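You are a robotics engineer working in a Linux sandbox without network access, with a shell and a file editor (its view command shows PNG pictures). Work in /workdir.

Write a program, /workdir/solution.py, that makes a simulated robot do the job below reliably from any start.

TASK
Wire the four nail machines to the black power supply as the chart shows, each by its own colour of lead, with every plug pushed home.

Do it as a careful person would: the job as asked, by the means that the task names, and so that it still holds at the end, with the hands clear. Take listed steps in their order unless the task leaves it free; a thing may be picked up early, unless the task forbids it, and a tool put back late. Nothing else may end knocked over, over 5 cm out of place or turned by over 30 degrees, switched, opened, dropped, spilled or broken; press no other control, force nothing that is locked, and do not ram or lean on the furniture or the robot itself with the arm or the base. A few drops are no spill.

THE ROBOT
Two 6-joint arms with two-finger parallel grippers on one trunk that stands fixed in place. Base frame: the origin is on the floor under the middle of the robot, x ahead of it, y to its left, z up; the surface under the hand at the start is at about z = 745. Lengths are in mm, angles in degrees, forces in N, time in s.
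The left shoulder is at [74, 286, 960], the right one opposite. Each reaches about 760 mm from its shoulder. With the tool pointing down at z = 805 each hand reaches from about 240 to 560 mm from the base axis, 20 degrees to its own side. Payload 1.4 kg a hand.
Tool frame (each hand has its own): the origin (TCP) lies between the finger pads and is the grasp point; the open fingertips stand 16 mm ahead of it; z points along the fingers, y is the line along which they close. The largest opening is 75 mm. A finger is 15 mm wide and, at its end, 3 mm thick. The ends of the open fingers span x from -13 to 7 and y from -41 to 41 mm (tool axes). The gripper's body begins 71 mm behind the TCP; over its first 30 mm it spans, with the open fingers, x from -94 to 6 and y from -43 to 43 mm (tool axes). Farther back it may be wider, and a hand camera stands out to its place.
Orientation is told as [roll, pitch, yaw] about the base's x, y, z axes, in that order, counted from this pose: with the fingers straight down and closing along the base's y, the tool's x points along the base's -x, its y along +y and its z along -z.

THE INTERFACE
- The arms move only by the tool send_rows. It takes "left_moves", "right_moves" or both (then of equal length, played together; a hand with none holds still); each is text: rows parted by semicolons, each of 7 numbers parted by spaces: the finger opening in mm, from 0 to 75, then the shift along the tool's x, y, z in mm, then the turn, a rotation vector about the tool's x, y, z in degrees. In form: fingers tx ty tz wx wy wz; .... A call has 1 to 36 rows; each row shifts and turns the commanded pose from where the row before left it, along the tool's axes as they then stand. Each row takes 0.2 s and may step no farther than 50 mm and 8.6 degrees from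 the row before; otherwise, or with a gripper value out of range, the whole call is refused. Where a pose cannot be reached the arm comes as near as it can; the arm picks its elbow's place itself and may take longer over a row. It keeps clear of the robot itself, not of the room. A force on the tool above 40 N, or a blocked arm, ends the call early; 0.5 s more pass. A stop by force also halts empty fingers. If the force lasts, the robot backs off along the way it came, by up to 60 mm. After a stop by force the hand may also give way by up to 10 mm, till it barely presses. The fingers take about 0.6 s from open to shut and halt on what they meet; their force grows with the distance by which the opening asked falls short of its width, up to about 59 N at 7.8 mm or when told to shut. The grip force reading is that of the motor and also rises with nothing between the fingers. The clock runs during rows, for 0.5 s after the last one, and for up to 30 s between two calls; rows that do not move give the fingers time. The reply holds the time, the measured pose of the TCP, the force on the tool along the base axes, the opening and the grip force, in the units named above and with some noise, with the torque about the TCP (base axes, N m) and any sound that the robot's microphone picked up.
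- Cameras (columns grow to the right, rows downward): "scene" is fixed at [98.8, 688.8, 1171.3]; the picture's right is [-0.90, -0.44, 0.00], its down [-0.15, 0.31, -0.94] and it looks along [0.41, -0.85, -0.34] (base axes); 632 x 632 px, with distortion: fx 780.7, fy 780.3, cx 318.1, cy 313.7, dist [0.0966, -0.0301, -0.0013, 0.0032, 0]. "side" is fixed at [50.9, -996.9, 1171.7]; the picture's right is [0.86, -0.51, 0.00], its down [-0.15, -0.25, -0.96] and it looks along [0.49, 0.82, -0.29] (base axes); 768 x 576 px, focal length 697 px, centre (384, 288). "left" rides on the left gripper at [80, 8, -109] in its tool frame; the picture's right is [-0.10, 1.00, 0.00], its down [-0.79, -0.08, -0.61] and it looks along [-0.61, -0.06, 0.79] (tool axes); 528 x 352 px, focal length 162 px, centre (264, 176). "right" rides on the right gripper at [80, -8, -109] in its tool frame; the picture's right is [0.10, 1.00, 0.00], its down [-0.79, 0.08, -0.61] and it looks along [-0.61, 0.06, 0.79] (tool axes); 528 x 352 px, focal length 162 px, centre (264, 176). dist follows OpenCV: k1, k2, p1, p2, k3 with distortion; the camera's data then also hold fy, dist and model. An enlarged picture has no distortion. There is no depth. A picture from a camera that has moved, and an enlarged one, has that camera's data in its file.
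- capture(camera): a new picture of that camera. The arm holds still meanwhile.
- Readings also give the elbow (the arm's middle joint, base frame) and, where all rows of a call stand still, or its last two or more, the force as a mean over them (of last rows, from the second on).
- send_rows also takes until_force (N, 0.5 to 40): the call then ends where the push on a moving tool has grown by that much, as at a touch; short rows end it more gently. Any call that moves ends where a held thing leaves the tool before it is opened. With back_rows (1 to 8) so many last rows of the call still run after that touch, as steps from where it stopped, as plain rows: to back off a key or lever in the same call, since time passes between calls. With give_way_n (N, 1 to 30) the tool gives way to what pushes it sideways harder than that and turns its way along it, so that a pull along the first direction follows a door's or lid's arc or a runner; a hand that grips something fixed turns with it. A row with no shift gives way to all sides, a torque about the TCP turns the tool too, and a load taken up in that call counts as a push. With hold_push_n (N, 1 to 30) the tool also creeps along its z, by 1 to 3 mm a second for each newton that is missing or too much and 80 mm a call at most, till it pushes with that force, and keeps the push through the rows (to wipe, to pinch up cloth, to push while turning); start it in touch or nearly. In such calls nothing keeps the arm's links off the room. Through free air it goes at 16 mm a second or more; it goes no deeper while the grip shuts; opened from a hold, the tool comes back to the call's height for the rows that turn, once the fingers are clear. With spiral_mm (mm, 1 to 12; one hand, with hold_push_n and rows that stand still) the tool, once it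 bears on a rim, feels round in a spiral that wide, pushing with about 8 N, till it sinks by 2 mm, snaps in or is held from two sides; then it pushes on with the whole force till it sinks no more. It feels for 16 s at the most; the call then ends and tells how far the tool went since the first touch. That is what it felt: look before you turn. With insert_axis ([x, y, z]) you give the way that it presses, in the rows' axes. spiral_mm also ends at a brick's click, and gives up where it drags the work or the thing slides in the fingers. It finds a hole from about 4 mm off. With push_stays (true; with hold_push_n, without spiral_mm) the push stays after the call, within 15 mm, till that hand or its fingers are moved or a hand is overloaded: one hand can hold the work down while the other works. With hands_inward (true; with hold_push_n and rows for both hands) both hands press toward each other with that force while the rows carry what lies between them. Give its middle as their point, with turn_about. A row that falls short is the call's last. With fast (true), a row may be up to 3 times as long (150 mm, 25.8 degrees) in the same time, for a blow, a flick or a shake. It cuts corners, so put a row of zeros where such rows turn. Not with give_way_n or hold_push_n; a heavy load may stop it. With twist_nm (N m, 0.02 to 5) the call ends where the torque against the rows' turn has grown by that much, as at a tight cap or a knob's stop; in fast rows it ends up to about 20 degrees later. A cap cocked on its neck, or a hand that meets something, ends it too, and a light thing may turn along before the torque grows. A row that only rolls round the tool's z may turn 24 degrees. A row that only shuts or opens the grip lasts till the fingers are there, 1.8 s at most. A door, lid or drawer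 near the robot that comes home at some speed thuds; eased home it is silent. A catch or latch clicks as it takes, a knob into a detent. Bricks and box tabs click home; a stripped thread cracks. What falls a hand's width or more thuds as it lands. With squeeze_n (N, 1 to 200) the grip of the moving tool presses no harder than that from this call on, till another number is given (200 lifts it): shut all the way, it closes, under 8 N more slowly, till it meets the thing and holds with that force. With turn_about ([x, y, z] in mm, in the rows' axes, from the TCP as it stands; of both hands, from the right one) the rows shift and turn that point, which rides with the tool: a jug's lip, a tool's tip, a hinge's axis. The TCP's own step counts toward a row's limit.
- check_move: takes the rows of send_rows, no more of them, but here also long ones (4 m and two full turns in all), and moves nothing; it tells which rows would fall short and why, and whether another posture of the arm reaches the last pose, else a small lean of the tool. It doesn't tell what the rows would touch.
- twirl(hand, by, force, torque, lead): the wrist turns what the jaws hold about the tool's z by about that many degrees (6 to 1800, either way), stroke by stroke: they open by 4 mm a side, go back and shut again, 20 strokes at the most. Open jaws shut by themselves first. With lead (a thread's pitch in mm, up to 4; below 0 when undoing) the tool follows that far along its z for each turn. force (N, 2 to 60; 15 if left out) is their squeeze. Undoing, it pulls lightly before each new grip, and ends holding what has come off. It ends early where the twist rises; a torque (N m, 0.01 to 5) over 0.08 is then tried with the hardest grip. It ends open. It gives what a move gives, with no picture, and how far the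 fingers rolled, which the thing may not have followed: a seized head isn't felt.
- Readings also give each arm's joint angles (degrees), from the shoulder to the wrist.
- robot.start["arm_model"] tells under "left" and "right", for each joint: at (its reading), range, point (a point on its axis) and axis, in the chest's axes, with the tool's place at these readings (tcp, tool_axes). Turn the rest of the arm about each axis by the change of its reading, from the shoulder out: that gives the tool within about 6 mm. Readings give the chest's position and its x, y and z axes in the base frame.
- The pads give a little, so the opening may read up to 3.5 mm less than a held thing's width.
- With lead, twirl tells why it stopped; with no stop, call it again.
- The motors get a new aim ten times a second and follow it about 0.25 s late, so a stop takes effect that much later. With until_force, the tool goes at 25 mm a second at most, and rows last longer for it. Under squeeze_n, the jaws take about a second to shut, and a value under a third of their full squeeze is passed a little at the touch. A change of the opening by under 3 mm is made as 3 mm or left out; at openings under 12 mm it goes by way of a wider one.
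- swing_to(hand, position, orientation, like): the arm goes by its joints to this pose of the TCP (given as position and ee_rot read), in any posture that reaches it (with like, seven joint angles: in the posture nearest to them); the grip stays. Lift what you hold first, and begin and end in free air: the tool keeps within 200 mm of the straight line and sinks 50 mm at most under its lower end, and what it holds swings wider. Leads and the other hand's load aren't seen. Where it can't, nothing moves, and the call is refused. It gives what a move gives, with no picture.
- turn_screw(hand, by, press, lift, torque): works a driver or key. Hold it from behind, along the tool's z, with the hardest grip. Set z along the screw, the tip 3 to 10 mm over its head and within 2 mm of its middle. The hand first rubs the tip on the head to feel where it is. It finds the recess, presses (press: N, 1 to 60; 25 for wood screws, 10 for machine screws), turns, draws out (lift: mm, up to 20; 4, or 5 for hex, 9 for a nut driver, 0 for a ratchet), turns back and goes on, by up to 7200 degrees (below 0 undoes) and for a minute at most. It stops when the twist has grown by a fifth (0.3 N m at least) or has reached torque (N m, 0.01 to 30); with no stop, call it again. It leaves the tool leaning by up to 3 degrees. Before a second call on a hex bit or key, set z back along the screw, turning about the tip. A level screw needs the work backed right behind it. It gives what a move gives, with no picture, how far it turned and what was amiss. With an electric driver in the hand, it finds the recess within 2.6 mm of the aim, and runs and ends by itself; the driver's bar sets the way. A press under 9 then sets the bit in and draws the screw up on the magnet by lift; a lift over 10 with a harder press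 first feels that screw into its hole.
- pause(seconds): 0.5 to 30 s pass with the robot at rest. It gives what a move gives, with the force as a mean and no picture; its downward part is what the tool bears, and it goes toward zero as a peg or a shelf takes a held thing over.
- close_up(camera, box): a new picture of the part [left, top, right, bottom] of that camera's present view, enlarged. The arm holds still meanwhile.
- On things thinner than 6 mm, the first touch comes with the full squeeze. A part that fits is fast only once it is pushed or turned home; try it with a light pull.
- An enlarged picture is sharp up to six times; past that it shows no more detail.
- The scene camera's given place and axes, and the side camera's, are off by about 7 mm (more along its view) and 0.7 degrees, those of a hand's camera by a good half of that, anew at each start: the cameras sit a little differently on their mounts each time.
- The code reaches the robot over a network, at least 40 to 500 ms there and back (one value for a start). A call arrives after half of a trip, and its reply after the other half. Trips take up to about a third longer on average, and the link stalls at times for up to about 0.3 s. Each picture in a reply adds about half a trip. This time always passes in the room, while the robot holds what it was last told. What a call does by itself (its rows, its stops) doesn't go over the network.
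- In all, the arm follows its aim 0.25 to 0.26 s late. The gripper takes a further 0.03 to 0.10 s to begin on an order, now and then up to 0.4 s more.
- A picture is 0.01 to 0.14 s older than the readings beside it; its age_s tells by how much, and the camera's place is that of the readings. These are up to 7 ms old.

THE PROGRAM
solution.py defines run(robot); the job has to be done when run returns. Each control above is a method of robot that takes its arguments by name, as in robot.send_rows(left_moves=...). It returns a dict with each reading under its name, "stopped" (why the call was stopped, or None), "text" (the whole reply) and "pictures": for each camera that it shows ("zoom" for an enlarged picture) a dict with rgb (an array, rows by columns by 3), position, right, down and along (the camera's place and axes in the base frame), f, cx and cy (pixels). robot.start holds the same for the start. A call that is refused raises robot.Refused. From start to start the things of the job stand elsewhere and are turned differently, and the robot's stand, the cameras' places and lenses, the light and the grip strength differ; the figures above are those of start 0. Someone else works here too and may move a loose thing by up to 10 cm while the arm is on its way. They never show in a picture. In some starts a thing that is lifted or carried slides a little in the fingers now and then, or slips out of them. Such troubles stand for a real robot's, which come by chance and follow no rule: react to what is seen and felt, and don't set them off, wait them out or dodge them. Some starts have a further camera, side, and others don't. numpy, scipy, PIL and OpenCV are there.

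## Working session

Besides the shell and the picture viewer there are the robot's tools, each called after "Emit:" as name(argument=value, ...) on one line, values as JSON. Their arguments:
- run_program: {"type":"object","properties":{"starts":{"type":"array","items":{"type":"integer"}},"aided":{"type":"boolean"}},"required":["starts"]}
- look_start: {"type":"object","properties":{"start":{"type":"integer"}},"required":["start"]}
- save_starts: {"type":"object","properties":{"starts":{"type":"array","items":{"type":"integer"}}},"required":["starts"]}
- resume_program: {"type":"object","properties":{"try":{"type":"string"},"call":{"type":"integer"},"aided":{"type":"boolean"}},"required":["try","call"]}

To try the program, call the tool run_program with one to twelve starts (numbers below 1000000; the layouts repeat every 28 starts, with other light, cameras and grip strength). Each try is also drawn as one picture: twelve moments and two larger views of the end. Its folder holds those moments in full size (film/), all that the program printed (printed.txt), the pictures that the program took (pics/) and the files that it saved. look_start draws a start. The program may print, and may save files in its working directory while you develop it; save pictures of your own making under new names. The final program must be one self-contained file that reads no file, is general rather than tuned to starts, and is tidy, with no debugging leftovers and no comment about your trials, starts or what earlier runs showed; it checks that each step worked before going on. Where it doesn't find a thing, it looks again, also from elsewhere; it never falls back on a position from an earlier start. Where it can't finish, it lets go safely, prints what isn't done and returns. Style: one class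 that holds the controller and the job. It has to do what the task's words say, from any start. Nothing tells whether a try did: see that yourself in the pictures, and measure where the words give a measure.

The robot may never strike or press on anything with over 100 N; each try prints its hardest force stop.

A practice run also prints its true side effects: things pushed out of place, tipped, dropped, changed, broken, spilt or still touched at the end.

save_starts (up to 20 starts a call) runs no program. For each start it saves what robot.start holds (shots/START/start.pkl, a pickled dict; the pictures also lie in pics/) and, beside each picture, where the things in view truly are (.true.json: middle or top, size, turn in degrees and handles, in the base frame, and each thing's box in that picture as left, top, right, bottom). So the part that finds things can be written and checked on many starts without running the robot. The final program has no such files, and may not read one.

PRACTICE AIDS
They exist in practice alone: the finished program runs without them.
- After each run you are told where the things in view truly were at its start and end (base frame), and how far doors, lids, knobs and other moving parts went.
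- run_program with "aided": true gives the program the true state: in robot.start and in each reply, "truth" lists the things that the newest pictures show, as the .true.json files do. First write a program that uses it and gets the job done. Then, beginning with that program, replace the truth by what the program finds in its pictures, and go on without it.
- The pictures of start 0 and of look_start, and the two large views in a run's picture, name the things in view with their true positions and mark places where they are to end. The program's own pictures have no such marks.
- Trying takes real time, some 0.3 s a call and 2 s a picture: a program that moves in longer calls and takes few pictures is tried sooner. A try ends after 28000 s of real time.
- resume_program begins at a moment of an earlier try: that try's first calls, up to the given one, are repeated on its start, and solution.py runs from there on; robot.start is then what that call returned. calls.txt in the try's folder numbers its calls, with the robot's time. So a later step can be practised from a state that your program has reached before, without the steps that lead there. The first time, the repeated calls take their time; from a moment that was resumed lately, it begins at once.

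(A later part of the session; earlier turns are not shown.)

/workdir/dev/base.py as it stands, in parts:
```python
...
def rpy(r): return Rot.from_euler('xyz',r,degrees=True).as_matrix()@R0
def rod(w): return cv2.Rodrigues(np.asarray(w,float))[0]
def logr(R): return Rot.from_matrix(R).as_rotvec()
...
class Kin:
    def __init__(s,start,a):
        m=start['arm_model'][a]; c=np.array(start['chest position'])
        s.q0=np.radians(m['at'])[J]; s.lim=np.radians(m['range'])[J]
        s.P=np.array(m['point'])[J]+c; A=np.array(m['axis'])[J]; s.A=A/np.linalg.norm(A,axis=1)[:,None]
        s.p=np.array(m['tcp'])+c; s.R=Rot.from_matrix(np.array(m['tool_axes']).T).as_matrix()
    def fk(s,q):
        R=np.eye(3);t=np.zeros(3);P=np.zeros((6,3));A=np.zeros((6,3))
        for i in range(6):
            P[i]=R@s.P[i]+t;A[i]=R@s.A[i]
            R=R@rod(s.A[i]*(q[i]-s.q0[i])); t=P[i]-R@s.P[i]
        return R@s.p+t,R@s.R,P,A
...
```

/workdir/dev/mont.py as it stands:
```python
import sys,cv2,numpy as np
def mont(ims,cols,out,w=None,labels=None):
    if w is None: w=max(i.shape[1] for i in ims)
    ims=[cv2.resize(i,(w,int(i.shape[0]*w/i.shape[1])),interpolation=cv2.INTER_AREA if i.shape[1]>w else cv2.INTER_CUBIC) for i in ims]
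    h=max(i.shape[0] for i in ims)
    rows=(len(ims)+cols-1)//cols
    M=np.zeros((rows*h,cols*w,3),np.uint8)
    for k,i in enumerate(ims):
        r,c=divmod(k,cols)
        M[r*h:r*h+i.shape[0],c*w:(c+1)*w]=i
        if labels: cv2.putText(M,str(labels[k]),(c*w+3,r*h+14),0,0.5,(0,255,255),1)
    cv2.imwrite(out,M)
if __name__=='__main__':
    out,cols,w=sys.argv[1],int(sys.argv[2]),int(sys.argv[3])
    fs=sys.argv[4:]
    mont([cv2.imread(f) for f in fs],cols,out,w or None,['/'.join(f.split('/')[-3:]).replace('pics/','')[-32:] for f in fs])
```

View /workdir/tmp/m1.png

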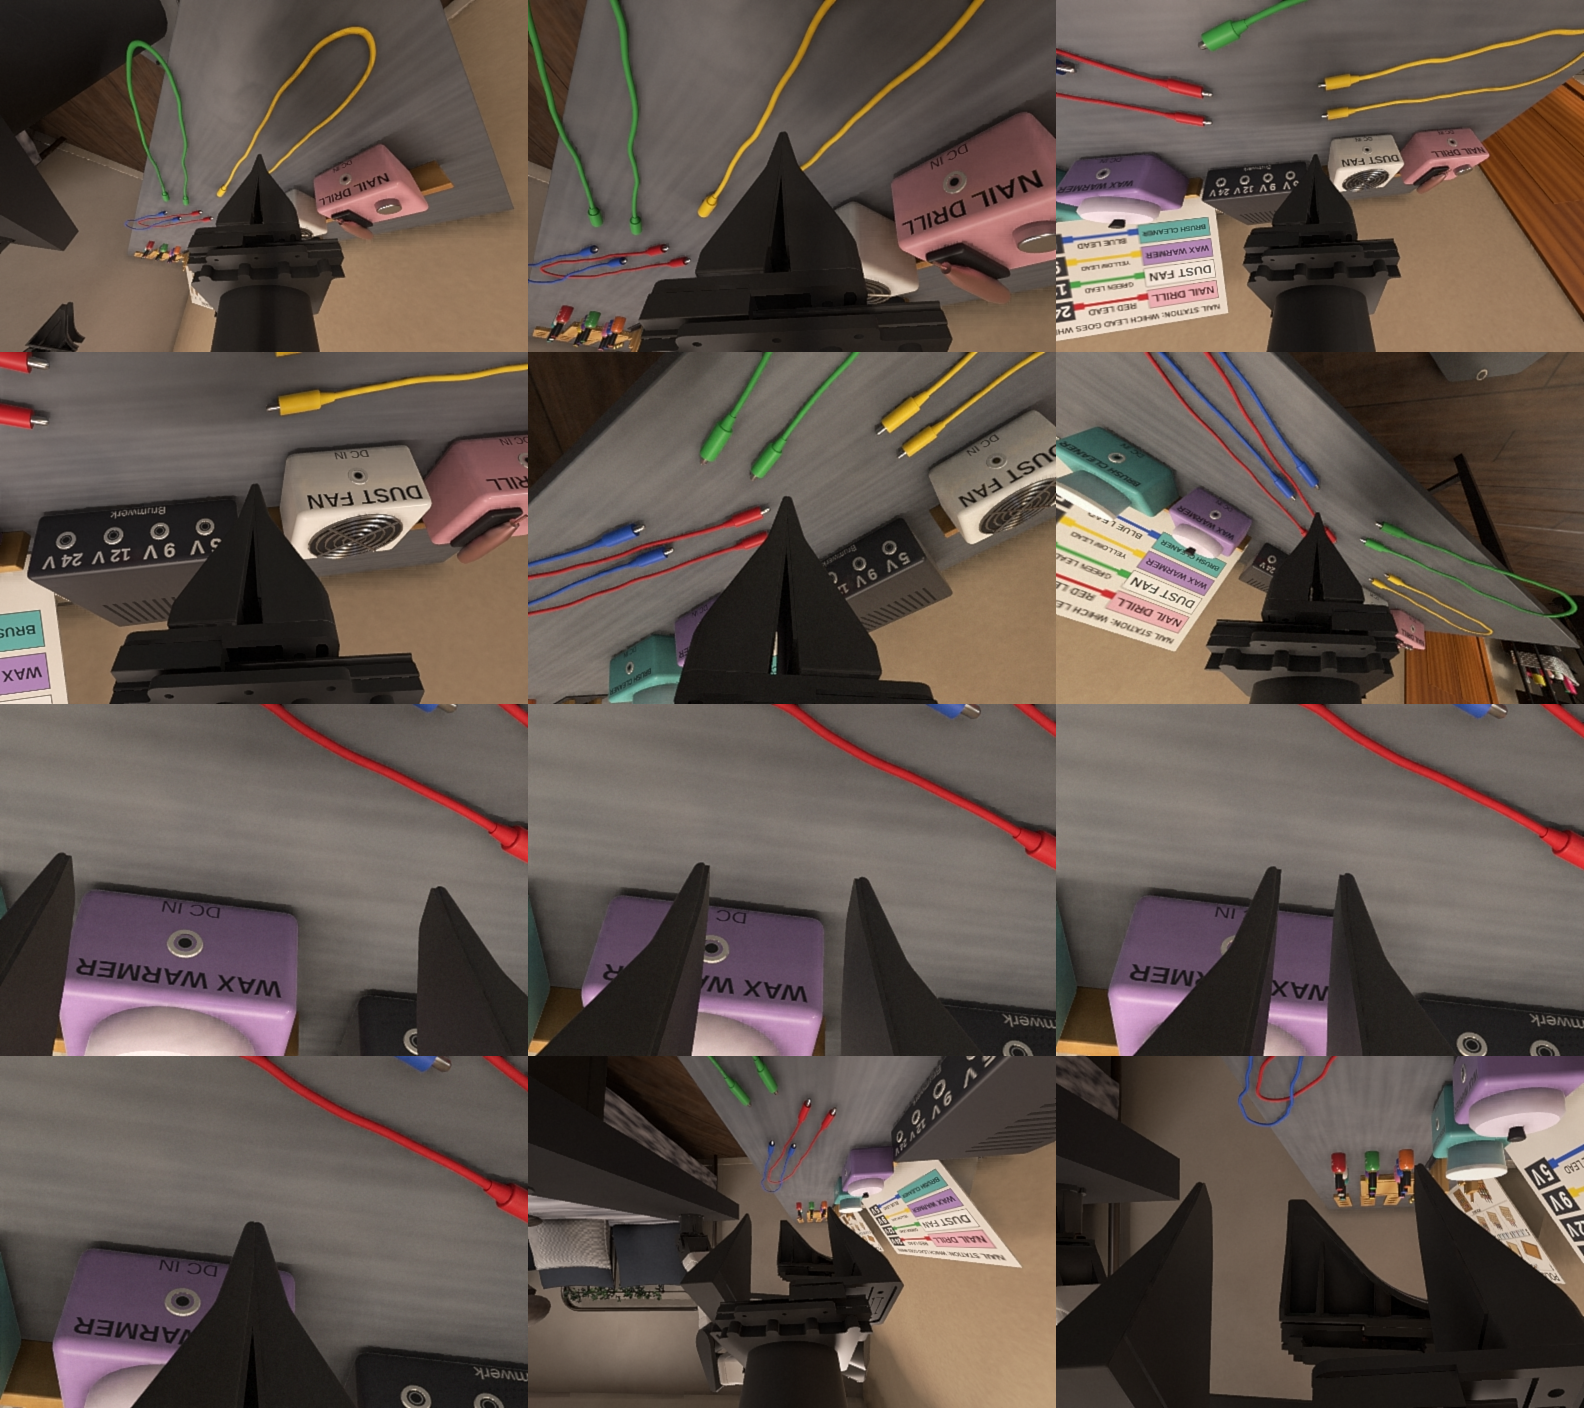

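```bash
cd /workdir; cat > dev/sfm.py <<'E'
import sys,pickle,numpy as np,cv2
sys.path.insert(0,'dev');from base import *
from scipy.optimize import least_squares
import scipy.sparse as sp, scipy.sparse.linalg as spl
np.set_printoptions(precision=2,suppress=True,linewidth=200)
def camR(p): return Rot.from_matrix(np.c_[p['right'],p['down'],p['along']]).as_matrix()
def ba(Rs,Cs,X,ci,pi,uv,w,R0s,C0s,iters=15,sig=(10,0.06)):
    Rs=Rs.copy();Cs=Cs.copy();X=X.copy();n=len(Rs);m=len(X)
    for it in range(iters):
        d=X[pi]-Cs[ci]; Y=np.einsum('nji,nj->ni',Rs[ci],d); z=np.maximum(Y[:,2],20)
        r=(Y[:,:2]/z[:,None]-uv)*w[:,None]
        e=np.linalg.norm(r,axis=1); c=max(0.5,30*0.5**it); ww=w/np.sqrt(1+(e/c)**2); r=r*(ww/w)[:,None]
        P=np.zeros((len(z),2,3));P[:,0,0]=P[:,1,1]=1/z;P[:,:,2]=-Y[:,:2]/z[:,None]**2
        JX=np.einsum('nij,nkj->nik',P,Rs[ci])*ww[:,None,None]
        Jw=np.cross(JX,d[:,None,:])
        rows=np.repeat(np.arange(2*len(z)),9); cols=np.concatenate([6*ci[:,None]+np.arange(6),6*n+3*pi[:,None]+np.arange(3)],1)
        Jm=sp.csr_matrix((np.concatenate([-JX,Jw,JX],2).ravel(),(rows,np.repeat(cols,2,0).ravel())),shape=(2*len(z),6*n+3*m))
        pw=np.r_[np.tile([0.3/sig[0]]*3+[0.3/sig[1]]*3,n)**2,np.full(3*m,1e-4)]
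        pr=np.r_[np.c_[Cs-C0s,Rot.from_matrix(Rs@R0s.transpose(0,2,1)).as_rotvec()].ravel(),np.zeros(3*m)]
        dx=spl.spsolve((Jm.T@Jm+sp.diags(pw)).tocsc(),-Jm.T@r.ravel()-pw*pr)
        dc=dx[:6*n].reshape(n,6);Cs+=dc[:,:3];Rs=Rot.from_rotvec(dc[:,3:]).as_matrix()@Rs;X+=dx[6*n:].reshape(m,3)
    return Rs,Cs,X,e
def tri(Cs,ds):
    M=np.eye(3)-ds[:,:,None]*ds[:,None,:]
    return np.linalg.solve(M.sum(0)+1e-9*np.eye(3),np.einsum('nij,nj->i',M,Cs))
if __name__=='__main__':
    run=sys.argv[1]
    D=pickle.load(open(run+'/data.pkl','rb'));L=[p for p in D['log'] if p['cam'] in('left','right') and p['tag'] is None]
    views=[(L[i],L[i+1]) for i in range(0,len(L),2)]
    masks={}
    for a in('left','right'):
        for k in(0,1):
            S=np.array([v[k]['rgb'].mean(2) for v in views if v[0]['cam']==a])
            m=(np.percentile(S,90,axis=0)<75).astype(np.uint8)
            if k==0: m[230:,140:390]=1
            else: m[270:,60:470]=1
            masks[a,k]=1-cv2.dilate(m,np.ones((13,13)))
    sift=cv2.SIFT_create(contrastThreshold=0.015,enable_precise_upscale=True)
    F=[]
    for v in views:
        U=[];De=[];W=[]
        for k,p in enumerate(v):
            m=masks[p['cam'],k].copy()
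            if k==0:m[90:262,134:394]=0
            kp,de=sift.detectAndCompute(cv2.cvtColor(p['rgb'],cv2.COLOR_RGB2GRAY),m)
            U.append((np.array([q.pt for q in kp])+0.5-[p['cx'],p['cy']])/p['f']);De.append(np.sqrt(de/de.sum(1,keepdims=True)));W.append(p['f']/np.maximum(1,np.array([q.size for q in kp])/3))
        F.append((np.vstack(U),np.vstack(De),np.concatenate(W)))
    R0s=np.array([camR(v[0]) for v in views]);C0s=np.array([v[0]['position'] for v in views])
    off=np.cumsum([0]+[len(f[0]) for f in F]);E=[]
    for i in range(len(F)):
        for j in range(i):
            S=F[i][1]@F[j][1].T;b=S.argmax(1);s2=np.partition(S,-2,axis=1)[:,-2:]
            ok=(np.sqrt(np.maximum(0,1-s2[:,1]))<0.8*np.sqrt(1-s2[:,0]))&(S.argmax(0)[b]==np.arange(len(b)))
            ia=np.nonzero(ok)[0];ib=b[ok]
            if len(ia)<25: continue
            Em,inl=cv2.findEssentialMat(F[i][0][ia],F[j][0][ib],np.eye(3),cv2.USAC_DEFAULT,0.99,0.004)
            if inl is None or inl.sum()<25: continue
            inl=inl.ravel()>0;E.append(np.c_[off[i]+ia[inl],off[j]+ib[inl]])
    E=np.vstack(E);N=off[-1]
    nc,lab=sp.csgraph.connected_components(sp.coo_matrix((np.ones(len(E)),E.T),shape=(N,N)),directed=False)
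    cam=np.repeat(np.arange(len(F)),np.diff(off));U=np.vstack([f[0] for f in F]);W=np.concatenate([f[2] for f in F])
    cnt=np.bincount(lab);X=[];ob=[];pi=[]
    for t in np.nonzero(cnt>=4)[0]:
        ix=np.nonzero(lab==t)[0]
        if len(set(cam[ix]))<0.85*len(ix): continue
        ds=np.einsum('nij,nj->ni',R0s[cam[ix]],np.c_[U[ix],np.ones(len(ix))]);ds/=np.linalg.norm(ds,axis=1)[:,None]
        x=tri(C0s[cam[ix]],ds);dep=((x-C0s[cam[ix]])*ds).sum(1)
        if dep.min()<80 or dep.max()>2500: continue
        ob+=list(ix);pi+=[len(X)]*len(ix);X.append(x)
    ob=np.array(ob);pi=np.array(pi);X=np.array(X)
    Rs,Cs,X,e=ba(R0s,C0s,X,cam[ob],pi,U[ob],W[ob],R0s,C0s,25)
    good=np.bincount(cam[ob][e<1],minlength=len(F))
    print(len(X),len(ob),np.median(e),good)
    pickle.dump(dict(Rs=Rs,Cs=Cs,X=X,good=good,R0s=R0s,C0s=C0s),open(run+'/sfm.pkl','wb'))
    for i in list(range(0,10))+list(range(36,46)): print(views[i][0]['cam'],Cs[i]-C0s[i],np.degrees(logr(Rs[i]@R0s[i].T)),np.degrees(logr(R0s[i].T@Rs[i])),good[i])
E
time python3 dev/sfm.py runs/004_start4; (python3 dev/sfm.py runs/004_start0 | head -2; python3 dev/sfm.py runs/004_start9 | head -2)
```

```text
1558 11979 0.29554779766626416 [ 15 241  50  84  54 146  96 195  56 230  91  45 138  64  93 174  55 111  90  84   0  98 146  34 112  60  78  67  66  39 111  62 111 176 131 127 120 186 110  65 153 261 118 198 209 136 184 160 106
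 291  58  63  89 229 103 274 145 195 287  59 232 242 262 186  80 108  28 240 201 115 151 236]
left [ -4.27 -63.91   0.35] [-2.1  -0.33 -2.09] [-1.77 -2.38  0.32] 15
left [-11.03   1.06   8.49] [ 2.32  2.81 -2.13] [ 2.43 -1.08  3.27] 241
left [  1.43 -32.77   7.58] [-0.19  2.84 -2.18] [ 2.88 -1.24  1.75] 50
left [10.96 11.57  4.96] [ 3.61  1.94 -1.71] [ 2.03 -0.63  3.9 ] 84
left [-11.87 -33.15   8.77] [ 0.83  3.26 -2.12] [ 2.4  -2.65  1.74] 54
left [ 1.29 21.49  6.76] [ 3.85  1.83 -1.88] [ 2.23 -0.97  3.98] 146
left [13.43 -6.62  9.81] [ 2.87  2.45 -1.98] [ 1.75 -0.93  3.77] 96
left [-3.23 11.07  2.72] [ 3.12  2.27 -1.81] [ 2.26 -0.63  3.56] 195
left [  8.23 -32.84   3.76] [ 0.24  3.06 -1.99] [ 2.46 -1.72  2.09] 56
left [ 4.83 36.8  -2.46] [ 3.85  1.56 -1.63] [-0.41 -0.05  4.44] 230
right [  7.77 -17.09 -14.91] [-2.41 -2.56  2.15] [-2.72  2.16 -2.22] 120
right [ 6.76 21.88  0.45] [-2.61 -1.85  2.19] [-0.79 -0.29 -3.78] 186
right [10.87  0.99 -2.85] [-2.47 -3.58  1.75] [-1.71  0.19 -4.36] 110
right [  0.53 -11.43  -2.88] [-1.25 -1.41  2.43] [-2.28  1.49 -1.42] 65
right [-5.86 23.55 -0.73] [-1.75 -0.99  2.37] [-1.55  0.17 -2.69] 153
right [ 6.18  3.29 -5.7 ] [-2.19 -1.21  1.97] [-1.5  -0.15 -2.81] 261
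right [ 4.68  1.56 -7.44] [-2.33 -2.47  2.2 ] [-2.54  1.69 -2.65] 118
right [ -8.4  -23.07  -6.36] [-2.06 -2.05  2.19] [-2.45  1.08 -2.46] 198
right [ -0.48 -28.32  -8.11] [-3.17 -1.76  1.68] [-2.24  0.8  -3.21] 209
right [ -4.14 -22.28   5.72] [-3.17 -1.34  1.93] [-2.21  1.12 -3.07] 136
1749 13371 0.32051209473388487 [  4 164  55 140  39 151  80 214  62 190 145  31 150  94 114 187  45 116  79 118   0 100  83  35 114  56  71  57  99  35  70  65  79 186  88  92 124 217 154  96 192 350 153 163 254 169 229 192 126
 365  66  65 107 336 141 308 115 299 378  37 262 287 272 252 109 132  42 265 234 126 137 234]
1851 14620 0.32337759564333857 [ 11 275  82 175  69 194 140 284  71 327 144  56 201  63  82 219  58 139 142 136   0 128 168  43 173  65  86  87 106  51 169  75 117 211 146 150 118 200 164  77 147 270 140 121 234  95 237 179  97
 278  42  64 108 213 137 296 164 220 326  36 327 243 304 193 109 109  53 323 202 178 215 291]
real	1m27.920s
user	2m25.213s
sys	0m2.613s
```

```bash
cd /workdir; cat > dev/kfit.py <<'E'
import sys,pickle,numpy as np,cv2
sys.path.insert(0,'dev');from sfm import *
def load(run):
    D=pickle.load(open(run+'/data.pkl','rb'));L=[p for p in D['log'] if p['cam'] in('left','right') and p['tag'] is None][::2]
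    return D,L,pickle.load(open(run+'/sfm.pkl','rb'))
def grav(P,A,x,R):
    com=[(P[1]+P[2])/2,(P[2]+P[3])/2,(P[3]+P[5])/2,P[5]+R[:,2]*25];ms=[1.2,1.0,0.7,0.8];first=[1,2,3,5]
    t=np.zeros(6)
    for c,m,f in zip(com,ms,first):
        t[:f+1]+=(np.cross(c-P[:f+1],[0,0,-9.81*m])*A[:f+1]).sum(1)/1000
    return t
if __name__=='__main__':
  for run in sys.argv[1:]:
    D,L,S=load(run)
    ids=[i for i in range(len(L)) if S['good'][i]>=60]
    for model in('off','off+cam','off+cam+flex'):
        Rg=np.eye(3);tg=np.zeros(3);sc=1;c0=S['Cs'].mean(0);th={a:np.zeros(18) for a in('left','right')}
        for it in range(8):
            Jr=[];r=[];Js=[]
            for i in ids:
                a=L[i]['cam'];K=Kin(D['start'],a);q=np.radians(L[i]['read'][a+'_joint angles'])[J]
                x0,Q0,P0,A0=K.fk(q);tq=grav(P0,A0,x0,Q0);t=th[a]
                x,Q,P,A=K.fk(q+t[:6]+t[12:]*tq)
                c=x+Q@(Q0.T@(S['C0s'][i]-x0)+t[6:9]);Rc=Q@rod(t[9:12])@Q0.T@S['R0s'][i]
                cm=sc*Rg@(S['Cs'][i]-c0);Rm=Rg@S['Rs'][i]
                r.append(np.r_[cm+c0+tg-c,200*logr(Rm@Rc.T)])
                Jq=np.vstack([np.cross(A,c-P).T,200*A.T]);Js.append(Jq);M=np.zeros((6,43));o=0 if a=='left' else 18
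                M[:,o:o+6]=Jq
                if 'cam' in model: M[:3,o+6:o+9]=Q;M[3:,o+9:o+12]=200*Q
                if 'flex' in model: M[:,o+12:o+18]=Jq*tq
                M[:3,36:39]=-np.eye(3);M[:3,39:42]=-np.cross(np.eye(3),cm).T;M[3:,39:42]=-200*np.eye(3);M[:3,42]=-cm
                Jr.append(M)
            r=np.array(r);w=1/np.sqrt(1+(np.linalg.norm(r,axis=1)/(4 if it>1 else 50))**2)
            Jm=(np.array(Jr)*w[:,None,None]).reshape(-1,43);pw=np.r_[np.tile([1/0.1]*6+[1/5]*3+[1/0.01]*3+[1/0.05]*6,2),np.zeros(7)]**2
            d=np.linalg.solve(Jm.T@Jm+np.diag(pw),Jm.T@(r*w[:,None]).ravel()-pw*np.r_[th['left'],th['right'],np.zeros(7)])
            th['left']+=d[:18];th['right']+=d[18:36];tg+=d[36:39];Rg=rod(d[39:42])@Rg;sc*=1+d[42]
        mad=lambda v:1.48*np.median(np.abs(v),0)
        rq=np.degrees([np.linalg.solve(j,e) for j,e in zip(Js,r)])
        print(run,model,'pos',mad(r[:,:3]),'rot',np.degrees(mad(r[:,3:]/200)),'joint',mad(rq),'scale %.3f'%sc)
    for a in th: print('   ',a,np.degrees(th[a][:6]),th[a][6:9],np.degrees(th[a][9:12]),np.degrees(th[a][12:]))
    S['sim']=(sc,Rg,c0,tg);pickle.dump(S,open(run+'/sfm.pkl','wb'))
  for k,i in enumerate(ids[-20:]):
    a=L[i]['cam'];dq=(np.array(L[i]['read'][a+'_joint angles'])-L[i-1]['read'][a+'_joint angles'])[J]
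    print(rq[k-20],np.sign(dq).astype(int),r[k-20,:3])
E
python3 dev/kfit.py runs/004_start{0,4,9}
```

```text
runs/004_start0 off pos [1.75 1.43 0.9 ] rot [0.18 0.22 0.15] joint [0.21 0.48 0.65 0.35 0.2  0.16] scale 1.205
runs/004_start0 off+cam pos [0.84 0.45 0.57] rot [0.15 0.12 0.15] joint [0.16 0.16 0.29 0.28 0.15 0.06] scale 1.205
runs/004_start0 off+cam+flex pos [0.82 0.45 0.58] rot [0.08 0.09 0.16] joint [0.16 0.14 0.25 0.23 0.09 0.07] scale 1.205
    left [0.6  0.48 0.64 1.61 2.43 1.91] [-1.17  3.84  8.51] [-0.24 -0.06 -0.12] [ 0.    0.02 -0.04  0.25  0.54  0.  ]
    right [ 0.25  0.33  0.63  1.61  0.28 -2.06] [ 0.92  3.34 -3.77] [ 0.03 -0.35 -0.12] [ 0.    0.04 -0.11  0.68  1.31 -0.  ]
runs/004_start4 off pos [1.48 1.6  0.8 ] rot [0.28 0.21 0.16] joint [0.38 0.31 0.54 0.25 0.21 0.28] scale 1.223
runs/004_start4 off+cam pos [0.52 0.36 0.44] rot [0.16 0.13 0.14] joint [0.11 0.13 0.14 0.19 0.13 0.09] scale 1.226
runs/004_start4 off+cam+flex pos [0.5  0.34 0.31] rot [0.06 0.09 0.16] joint [0.11 0.09 0.14 0.14 0.07 0.06] scale 1.224
    left [-1.65  0.79  0.45  3.31 -1.04 -1.36] [ 2.72  4.39 -7.45] [-0.22  0.19 -0.11] [ 0.    0.04 -0.02  0.53  0.81 -0.  ]
    right [ 1.78 -0.24  0.91 -0.84  0.72 -3.19] [-0.09  1.67  6.44] [ 0.04  0.28 -0.08] [ 0.    0.07 -0.04  0.58  1.27  0.  ]
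runs/004_start9 off pos [0.76 1.31 0.57] rot [0.2  0.14 0.16] joint [0.17 0.21 0.34 0.24 0.13 0.17] scale 1.171
runs/004_start9 off+cam pos [0.53 0.47 0.4 ] rot [0.16 0.1  0.16] joint [0.14 0.11 0.12 0.18 0.13 0.07] scale 1.174
runs/004_start9 off+cam+flex pos [0.56 0.46 0.36] rot [0.07 0.08 0.17] joint [0.13 0.09 0.09 0.12 0.06 0.09] scale 1.173
    left [ 0.69 -0.13  0.54  0.01  1.39 -1.66] [-1.77  1.14  1.7 ] [ 0.02  0.21 -0.02] [ 0.    0.06 -0.08  0.51  0.53 -0.  ]
    right [-0.27 -0.28  0.25  0.34 -0.2   3.12] [ 0.39 -1.91 -3.69] [-0.1   0.02  0.08] [ 0.    0.05  0.06  0.54  1.15 -0.  ]
[-0.03 -0.01  0.09 -0.02  0.04  0.16] [ 1  1 -1  1  1  1] [ 0.05 -0.04 -0.38]
[-0.06 -0.02 -0.    0.09 -0.14 -0.21] [-1 -1  1 -1  1 -1] [-0.29 -0.49  0.48]
[-0.03  0.13 -0.04 -0.21 -0.08 -0.13] [-1 -1  1 -1 -1 -1] [ 0.58 -0.18 -0.42]
[-0.23  0.06 -0.01 -0.13 -0.09 -0.04] [ 1 -1  1  1  1 -1] [ 0.5  -0.43 -0.24]
[-0.17  0.03 -0.07 -0.12  0.01  0.06] [ 1  1 -1  1  1  1] [ 1.4  -0.06 -0.07]
[-0.08 -0.19  0.3  -0.08  0.04  0.13] [ 1  1 -1  1 -1 -1] [ 0.03 -0.56  0.13]
[ 0.04  0.05 -0.17  0.3   0.   -0.14] [-1 -1  1 -1 -1 -1] [-0.05 -0.12  0.63]
[ 0.15 -0.03 -0.11  0.14 -0.08  0.09] [-1 -1  1 -1  1 -1] [-0.01  0.59  0.44]
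[-0.09 -0.02  0.06 -0.02  0.04  0.05] [ 1  1 -1  1  1  1] [ 0.21 -0.4  -0.15]
[-0.06 -0.13  0.12 -0.08  0.01  0.01] [ 1  1 -1  1  1  1] [-0.   -0.42  0.22]
[ 0.12 -0.09  0.13 -0.04  0.04 -0.02] [-1  1 -1  1 -1  1] [-0.81  0.11 -0.  ]
[ 0.07 -0.05  0.05  0.02  0.05 -0.08] [-1 -1  1 -1 -1 -1] [-0.38 -0.03  0.07]
[-0.05  0.01 -0.04  0.04  0.02  0.05] [ 1 -1  1 -1  1  1] [0.33 0.   0.06]
[ 0.09  0.12 -0.1   0.08 -0.06  0.01] [-1 -1  1  1 -1  1] [-0.1   0.5  -0.07]
[ 0.03  0.06 -0.06  0.03 -0.14 -0.01] [-1 -1  1 -1 -1 -1] [ 0.28  0.23 -0.16]
[-0.08 -0.07  0.02  0.03 -0.    0.05] [ 1  1 -1 -1  1 -1] [ 0.07 -0.31  0.24]
[ 0.09  0.01  0.04 -0.02  0.04 -0.03] [-1 -1  1 -1 -1  1] [-0.32  0.14 -0.16]
[ 0.06 -0.08  0.06 -0.   -0.08 -0.01] [-1  1 -1  1 -1 -1] [-0.26  0.27  0.13]
[-0.11 -0.07  0.15 -0.08  0.15 -0.03] [ 1  1 -1  1 -1  1] [ 0.51 -0.78 -0.29]
[ 0.1   0.02 -0.06  0.13 -0.04  0.  ] [-1 -1  1 -1  1 -1] [-0.44  0.37  0.25]
```

```bash
cd /workdir; cat > dev/geo.py <<'E'
import sys,pickle,numpy as np,cv2
sys.path.insert(0,'dev');from kfit import *
from mont import mont
def views(run):
    D=pickle.load(open(run+'/data.pkl','rb'));L=[p for p in D['log'] if p['cam'] in('left','right') and p['tag'] is None]
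    S=pickle.load(open(run+'/sfm.pkl','rb'));sc,Rg,c0,tg=S['sim'];out=[]
    for i,p in enumerate(L):
        if S['good'][i//2]<90: continue
        p['C']=sc*Rg@(S['Cs'][i//2]-c0)+c0+tg;p['R']=Rg@S['Rs'][i//2];out.append(p)
    return D,out,sc*(S['X']-c0)@Rg.T+c0+tg
def proj(p,X):
    Y=(X-p['C'])@p['R'];return Y[...,:2]/Y[...,2:]*p['f']+[p['cx']-.5,p['cy']-.5]
def ortho(p,o,u,v,w,h,s):
    a,b=np.meshgrid((np.arange(int(w*s))+.5)/s-w/2,(np.arange(int(h*s))+.5)/s-h/2)
    m=proj(p,o+a[...,None]*u+b[...,None]*v).astype(np.float32)
    return cv2.remap(p['rgb'],m,None,cv2.INTER_CUBIC)
if __name__=='__main__':
    D,V,X=views('runs/004_start4')
    n=np.array([np.cos(np.radians(2)),np.sin(np.radians(2)),0]);u=np.cross(n,[0,0,1]);ims=[]
    for c,d in(([554,325,775],45),([560,175,775],45),([691,-15,775],110),([573,-215,775],45),([579,-365,775],45)):
        o=c-n*d;Y=X-o;k=(abs(Y@n)<10)&(abs(Y@u)<50)&(abs(Y[:,2])<30);print(k.sum(),np.median(Y[k]@n))
        o=o+n*np.median(Y[k]@n)
        def q(p):
            uv=proj(p,o+np.outer([-1,0,1],u)*d*.8);Z=(o-p['C'])@p['R'];xy=(uv-[p['cx'],p['cy']])/p['f']
            if Z[2]<0 or (uv<0).any() or (uv>[528,352]).any() or (abs(xy[:,0])<(xy[:,1]+.2)*.7).any(): return 0
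            e=o-p['C'];return p['f']/Z[2]*(e@n)/np.linalg.norm(e)
        for p in sorted(V,key=q)[-2:]:
            im=ortho(p,o,u,np.array([0,0,-1.]),200,110,4)[...,::-1].copy()
            for x in range(0,800,40): im[-8:,x]=(0,255,255)
            for y in range(20,440,40): im[y,:8]=(0,255,255)
            im[220,380:420]=(0,0,255);im[200:240,400]=(0,0,255);ims.append(im)
    mont(ims[1::2]+[ims[4]],2,'tmp/m1.png')
    for s,cal in((0,[[-1.17,3.84,8.51,-0.24,-0.06,-0.12],[0.92,3.34,-3.77,0.03,-0.35,-0.12]]),(4,[[2.72,4.39,-7.45,-0.22,0.19,-0.11],[-0.09,1.67,6.44,0.04,0.28,-0.08]]),(9,[[-1.77,1.14,1.7,0.02,0.21,-0.02],[0.39,-1.91,-3.69,-0.1,0.02,0.08]])):
        D=pickle.load(open(f'runs/004_start{s}/data.pkl','rb'))
        for a,k in zip(('left','right'),cal):
            F=[p for p in D['log'] if p['tag']=='finger' and p['cam']==a]
            p=F[-1];Q=rpy(p['read'][a+'_ee_rot']);c=Q.T@(p['position']-p['read'][a+'_position']);Rc=Q.T@camR(p)
            g=p['rgb'].mean(2);m=(g<55).astype(np.uint8);nl,lab=cv2.connectedComponents(cv2.morphologyEx(m,cv2.MORPH_OPEN,np.ones((3,3))));ys,xs=np.nonzero(lab==lab[300,250]);y=ys.min();x=xs[(ys>y+3)&(ys<y+8)].mean()+.5
            d=rod(np.radians(k[3:]))@Rc@[(x-p['cx'])/p['f'],(y-p['cy'])/p['f'],1];c2=c+k[:3]
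            print(s,a,c,(round(x,1),y),c2+d*(16-c2[2])/d[2])
E
python3 dev/geo.py
```

```text
6 -1.7331449493113233
5 -6.008351364989614
35 -8.558308691181658
48 -4.247951031755283
6 -1.317515798211925
0 left [  79.87    6.32 -110.28] (np.float64(242.9), np.int64(165)) [ 5.59 -0.74 16.  ]
0 right [  79.19   -7.02 -109.33] (np.float64(252.4), np.int64(134)) [ 6.23  0.93 16.  ]
4 left [  79.91    6.29 -110.05] (np.float64(246.0), np.int64(140)) [ 7.19 -0.3  16.  ]
4 right [  79.29   -7.08 -109.28] (np.float64(254.1), np.int64(166)) [ 5.53 -0.34 16.  ]
9 left [  79.9     6.45 -110.19] (np.float64(260.2), np.int64(147)) [ 5.64 -0.35 16.  ]
9 right [  79.31   -7.19 -109.15] (np.float64(270.0), np.int64(139)) [ 6.26 -0.33 16.  ]
```

View /workdir/tmp/m1.png

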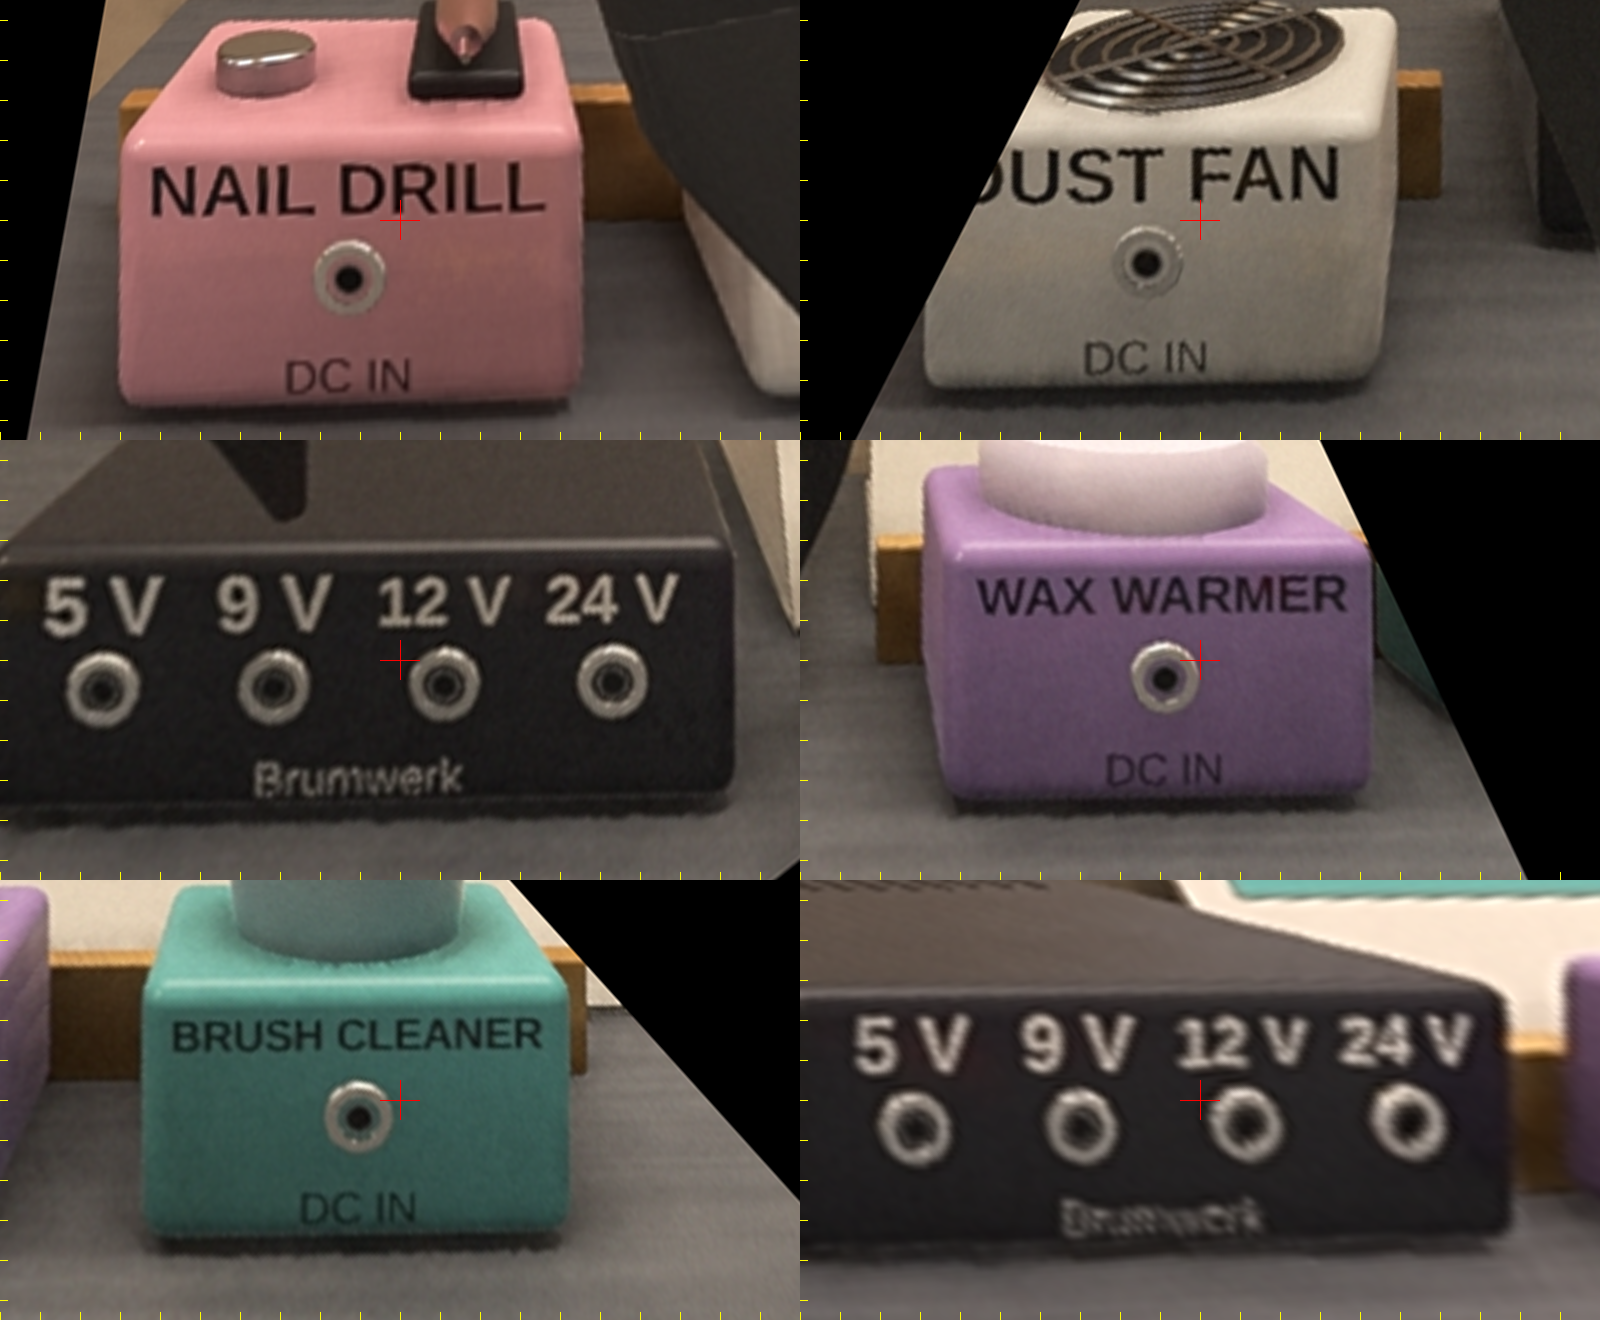

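```bash
cd /workdir; cat > dev/kfit2.py <<'E'
import sys,pickle,numpy as np,cv2
sys.path.insert(0,'dev');from kfit import *
mad=lambda v:1.48*np.median(np.abs(v),0)
for run in sys.argv[1:]:
    D,L,S=load(run);sc,Rg,c0,tg=S['sim']
    for a in('left','right'):
        K=Kin(D['start'],a);ids=[i for i in range(1,len(L)) if S['good'][i]>=60 and L[i]['cam']==a]
        qs=[np.radians(L[i]['read'][a+'_joint angles'])[J] for i in ids];F0=[K.fk(q) for q in qs];tq=[grav(f[2],f[3],f[0],f[1]) for f in F0]
        sg=[np.sign((np.array(L[i]['read'][a+'_joint angles'])-L[i-1]['read'][a+'_joint angles'])[J]) for i in ids]
        for name,sig in (('base',[.1]*6+[5]*3+[.01]*3+[.05]*6+[30]*3+[.05,.05,1e-6]+[.02]+[1e-6]*12),('base+lash',[.1]*6+[5]*3+[.01]*3+[.05]*6+[30]*3+[.05,.05,1e-6]+[.02]+[1e-2]*12)):
            sig=np.array(sig)
            def res(z):
                t=z*sig;r=[]
                for i,q,f,g,s in zip(ids,qs,F0,tq,sg):
                    x,Q,_,_=K.fk(q+t[:6]+t[12:18]*g+t[25:31]*s+t[31:37]*np.tanh(g/0.05));x0,Q0=f[:2]
                    c=x+Q@(Q0.T@(S['C0s'][i]-x0)+t[6:9]);Rc=Q@rod(t[9:12])@Q0.T@S['R0s'][i]
                    B=rod(t[21:24]);c=K.P[0]+B@(c-K.P[0])+t[18:21];Rc=B@Rc
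                    r.append(np.r_[sc*(1+t[24])*Rg@(S['Cs'][i]-c0)+c0+tg-c,250*logr(Rg@S['Rs'][i]@Rc.T)])
                return np.r_[np.ravel(r),z*.3]
            o=least_squares(res,np.zeros(len(sig)),loss='soft_l1',f_scale=.5,max_nfev=25);t=o.x*sig;r=o.fun[:-len(sig)].reshape(-1,6)
            print(run[-6:],a,name,mad(r[:,:3]),np.degrees(mad(r[:,3:]/250)),'off',np.degrees(t[:6]),'cam',t[6:9],'flex',np.degrees(t[13:17]),'base',t[18:21],np.degrees(t[21:23]),'%.3f'%t[24])
        print('      lash',np.degrees(t[25:31]),np.degrees(t[31:37]))
E
time python3 dev/kfit2.py runs/004_start{0,4,9}
```

```text
start0 left base [0.45 0.27 0.34] [0.06 0.08 0.11] off [ 0.5  -0.16  0.38  2.29  2.42  1.92] cam [-1.16  4.92  9.04] flex [ 0.05 -0.03  0.38  0.67] base [ 0.09 -2.34 -2.7 ] [ 0.11 -0.01] -0.004
start0 left base+lash [0.36 0.32 0.43] [0.04 0.07 0.07] off [ 0.54 -0.15  0.04  2.24  2.43  1.93] cam [-1.62  4.73  8.95] flex [0.05 0.02 0.22 0.66] base [-0.19 -2.16 -3.27] [ 0.1  -0.03] -0.006
      lash [-0.08 -0.02 -0.   -0.02 -0.04 -0.03] [-0.   -0.    0.    0.25  0.04  0.  ]
start0 right base [0.59 0.39 0.26] [0.06 0.07 0.2 ] off [ 0.08  0.11  0.44  1.58  0.33 -2.22] cam [ 0.65  2.59 -2.99] flex [ 0.05 -0.02  0.71  1.33] base [-0.42  2.46  0.29] [ 0.1  -0.04] -0.002
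start0 right base+lash [0.14 0.25 0.22] [0.03 0.04 0.04] off [ 0.13  0.4   0.05  1.59  0.31 -2.2 ] cam [ 0.38  2.67 -3.64] flex [0.04 0.03 0.3  0.78] base [-0.82  1.96  0.02] [ 0.08 -0.05] -0.004
      lash [-0.14 -0.02  0.   -0.01 -0.04 -0.02] [ 0.    0.    0.    0.15  0.08 -0.  ]
start4 left base [0.35 0.32 0.32] [0.06 0.09 0.08] off [-1.64  0.39  0.63  3.7  -1.05 -1.3 ] cam [ 2.62  4.68 -8.15] flex [ 0.06 -0.08  0.59  0.95] base [ 0.53 -0.42 -2.69] [ 0.06 -0.04] -0.001
start4 left base+lash [0.31 0.27 0.28] [0.04 0.05 0.04] off [-1.62  0.38  0.33  3.74 -0.99 -1.29] cam [ 2.21  4.5  -8.17] flex [ 0.07 -0.04  0.45  0.41] base [ 0.18 -0.3  -3.33] [ 0.04 -0.07] -0.003
      lash [-0.08 -0.03 -0.01 -0.02 -0.04 -0.03] [0.   0.   0.   0.18 0.15 0.  ]
start4 right base [0.52 0.38 0.24] [0.04 0.06 0.18] off [ 1.72  0.08  0.75 -1.13  0.78 -3.29] cam [0.13 1.65 7.24] flex [0.06 0.02 0.57 1.45] base [-0.4   0.29  2.1 ] [ 0.09 -0.01] 0.001
start4 right base+lash [0.26 0.38 0.18] [0.04 0.05 0.05] off [ 1.76  0.3   0.42 -1.08  0.78 -3.23] cam [-0.04  1.75  6.78] flex [0.05 0.05 0.34 1.07] base [-0.79 -0.32  1.83] [ 0.06 -0.  ] -0.001
      lash [-0.11 -0.02 -0.   -0.01 -0.01 -0.02] [-0.    0.    0.    0.08  0.08  0.  ]
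start9 left base [0.39 0.44 0.4 ] [0.05 0.07 0.15] off [ 0.71  0.15  0.38 -0.32  1.42 -1.64] cam [-1.69  1.06  1.94] flex [ 0.04 -0.    0.42  0.6 ] base [0.1  0.23 1.87] [-0.05  0.02] 0.000
start9 left base+lash [0.28 0.23 0.47] [0.04 0.07 0.05] off [ 0.8   0.18  0.07 -0.15  1.49 -1.6 ] cam [-2.09  1.04  2.14] flex [0.04 0.03 0.41 0.55] base [-0.29  0.5   1.25] [-0.09 -0.01] -0.002
      lash [-0.12  0.01  0.02  0.01 -0.03 -0.  ] [ 0.    0.    0.    0.04  0.08 -0.  ]
start9 right base [0.52 0.37 0.25] [0.06 0.05 0.18] off [-0.29 -0.25  0.44  0.52 -0.23  3.15] cam [ 0.35 -1.95 -3.91] flex [ 0.06 -0.01  0.59  1.32] base [ 0.04 -0.14 -1.24] [ 0.04 -0.2 ] 0.001
start9 right base+lash [0.16 0.22 0.3 ] [0.04 0.03 0.03] off [-0.26 -0.    0.09  0.58 -0.21  3.16] cam [ 0.15 -1.81 -4.64] flex [0.04 0.03 0.28 1.01] base [-0.33 -0.55 -1.84] [ 0.05 -0.2 ] -0.001
      lash [-0.13 -0.01 -0.01 -0.03 -0.02 -0.01] [ 0.    0.    0.    0.1   0.05 -0.  ]
real	1m7.641s
user	1m7.520s
sys	0m0.284s
```

```bash
cd /workdir; cat > dev/col.py <<'E'
import json,pickle,numpy as np,cv2,sys,glob
sys.path.insert(0,'dev');from mont import mont
np.set_printoptions(precision=2,suppress=True,linewidth=200)
R={}
for d in glob.glob('shots/*'):
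    st=pickle.load(open(d+'/start.pkl','rb'))
    for c in('left','right'):
        im=st['pictures'][c]['rgb'].astype(np.float32)/255
        for t in json.load(open(f'{d}/pics/000_{c}.true.json'))['things']:
            if 'lead' in t['name']: continue
            b=np.clip(t['box'],0,None);px=im[b[1]:b[3],b[0]:b[2]].reshape(-1,3)
            if len(px)<20: continue
            ch=px.max(1)-px.min(1);m=np.median(px[ch>=np.percentile(ch,85)],0)
            R.setdefault(t['name'],[]).append(cv2.cvtColor(m[None,None],cv2.COLOR_RGB2HSV)[0,0])
for k,v in R.items():
    v=np.array(v)
    if k[:3] in('red','nai'): v[:,0]=(v[:,0]+180)%360-180
    print(k,len(v),*np.percentile(v,[0,3,50,97,100],axis=0).T)
ss=[1,29,3,12,23,28,15,19,13,9,36,7]
mont([cv2.imread(f'shots/{s}/pics/000_left.png') for s in ss],3,'tmp/m1.png',labels=ss)
st=pickle.load(open('shots/29/start.pkl','rb'));print(st['right_ee_rot'],st['left_ee_rot'],st['right_joint angles'])
E
python3 dev/col.py
```

```text
Traceback (most recent call last):
  File "/workdir/dev/col.py", line 11, in <module>
    b=np.clip(t['box'],0,None);px=im[b[1]:b[3],b[0]:b[2]].reshape(-1,3)
              ~^^^^^^^
KeyError: 'box'
```

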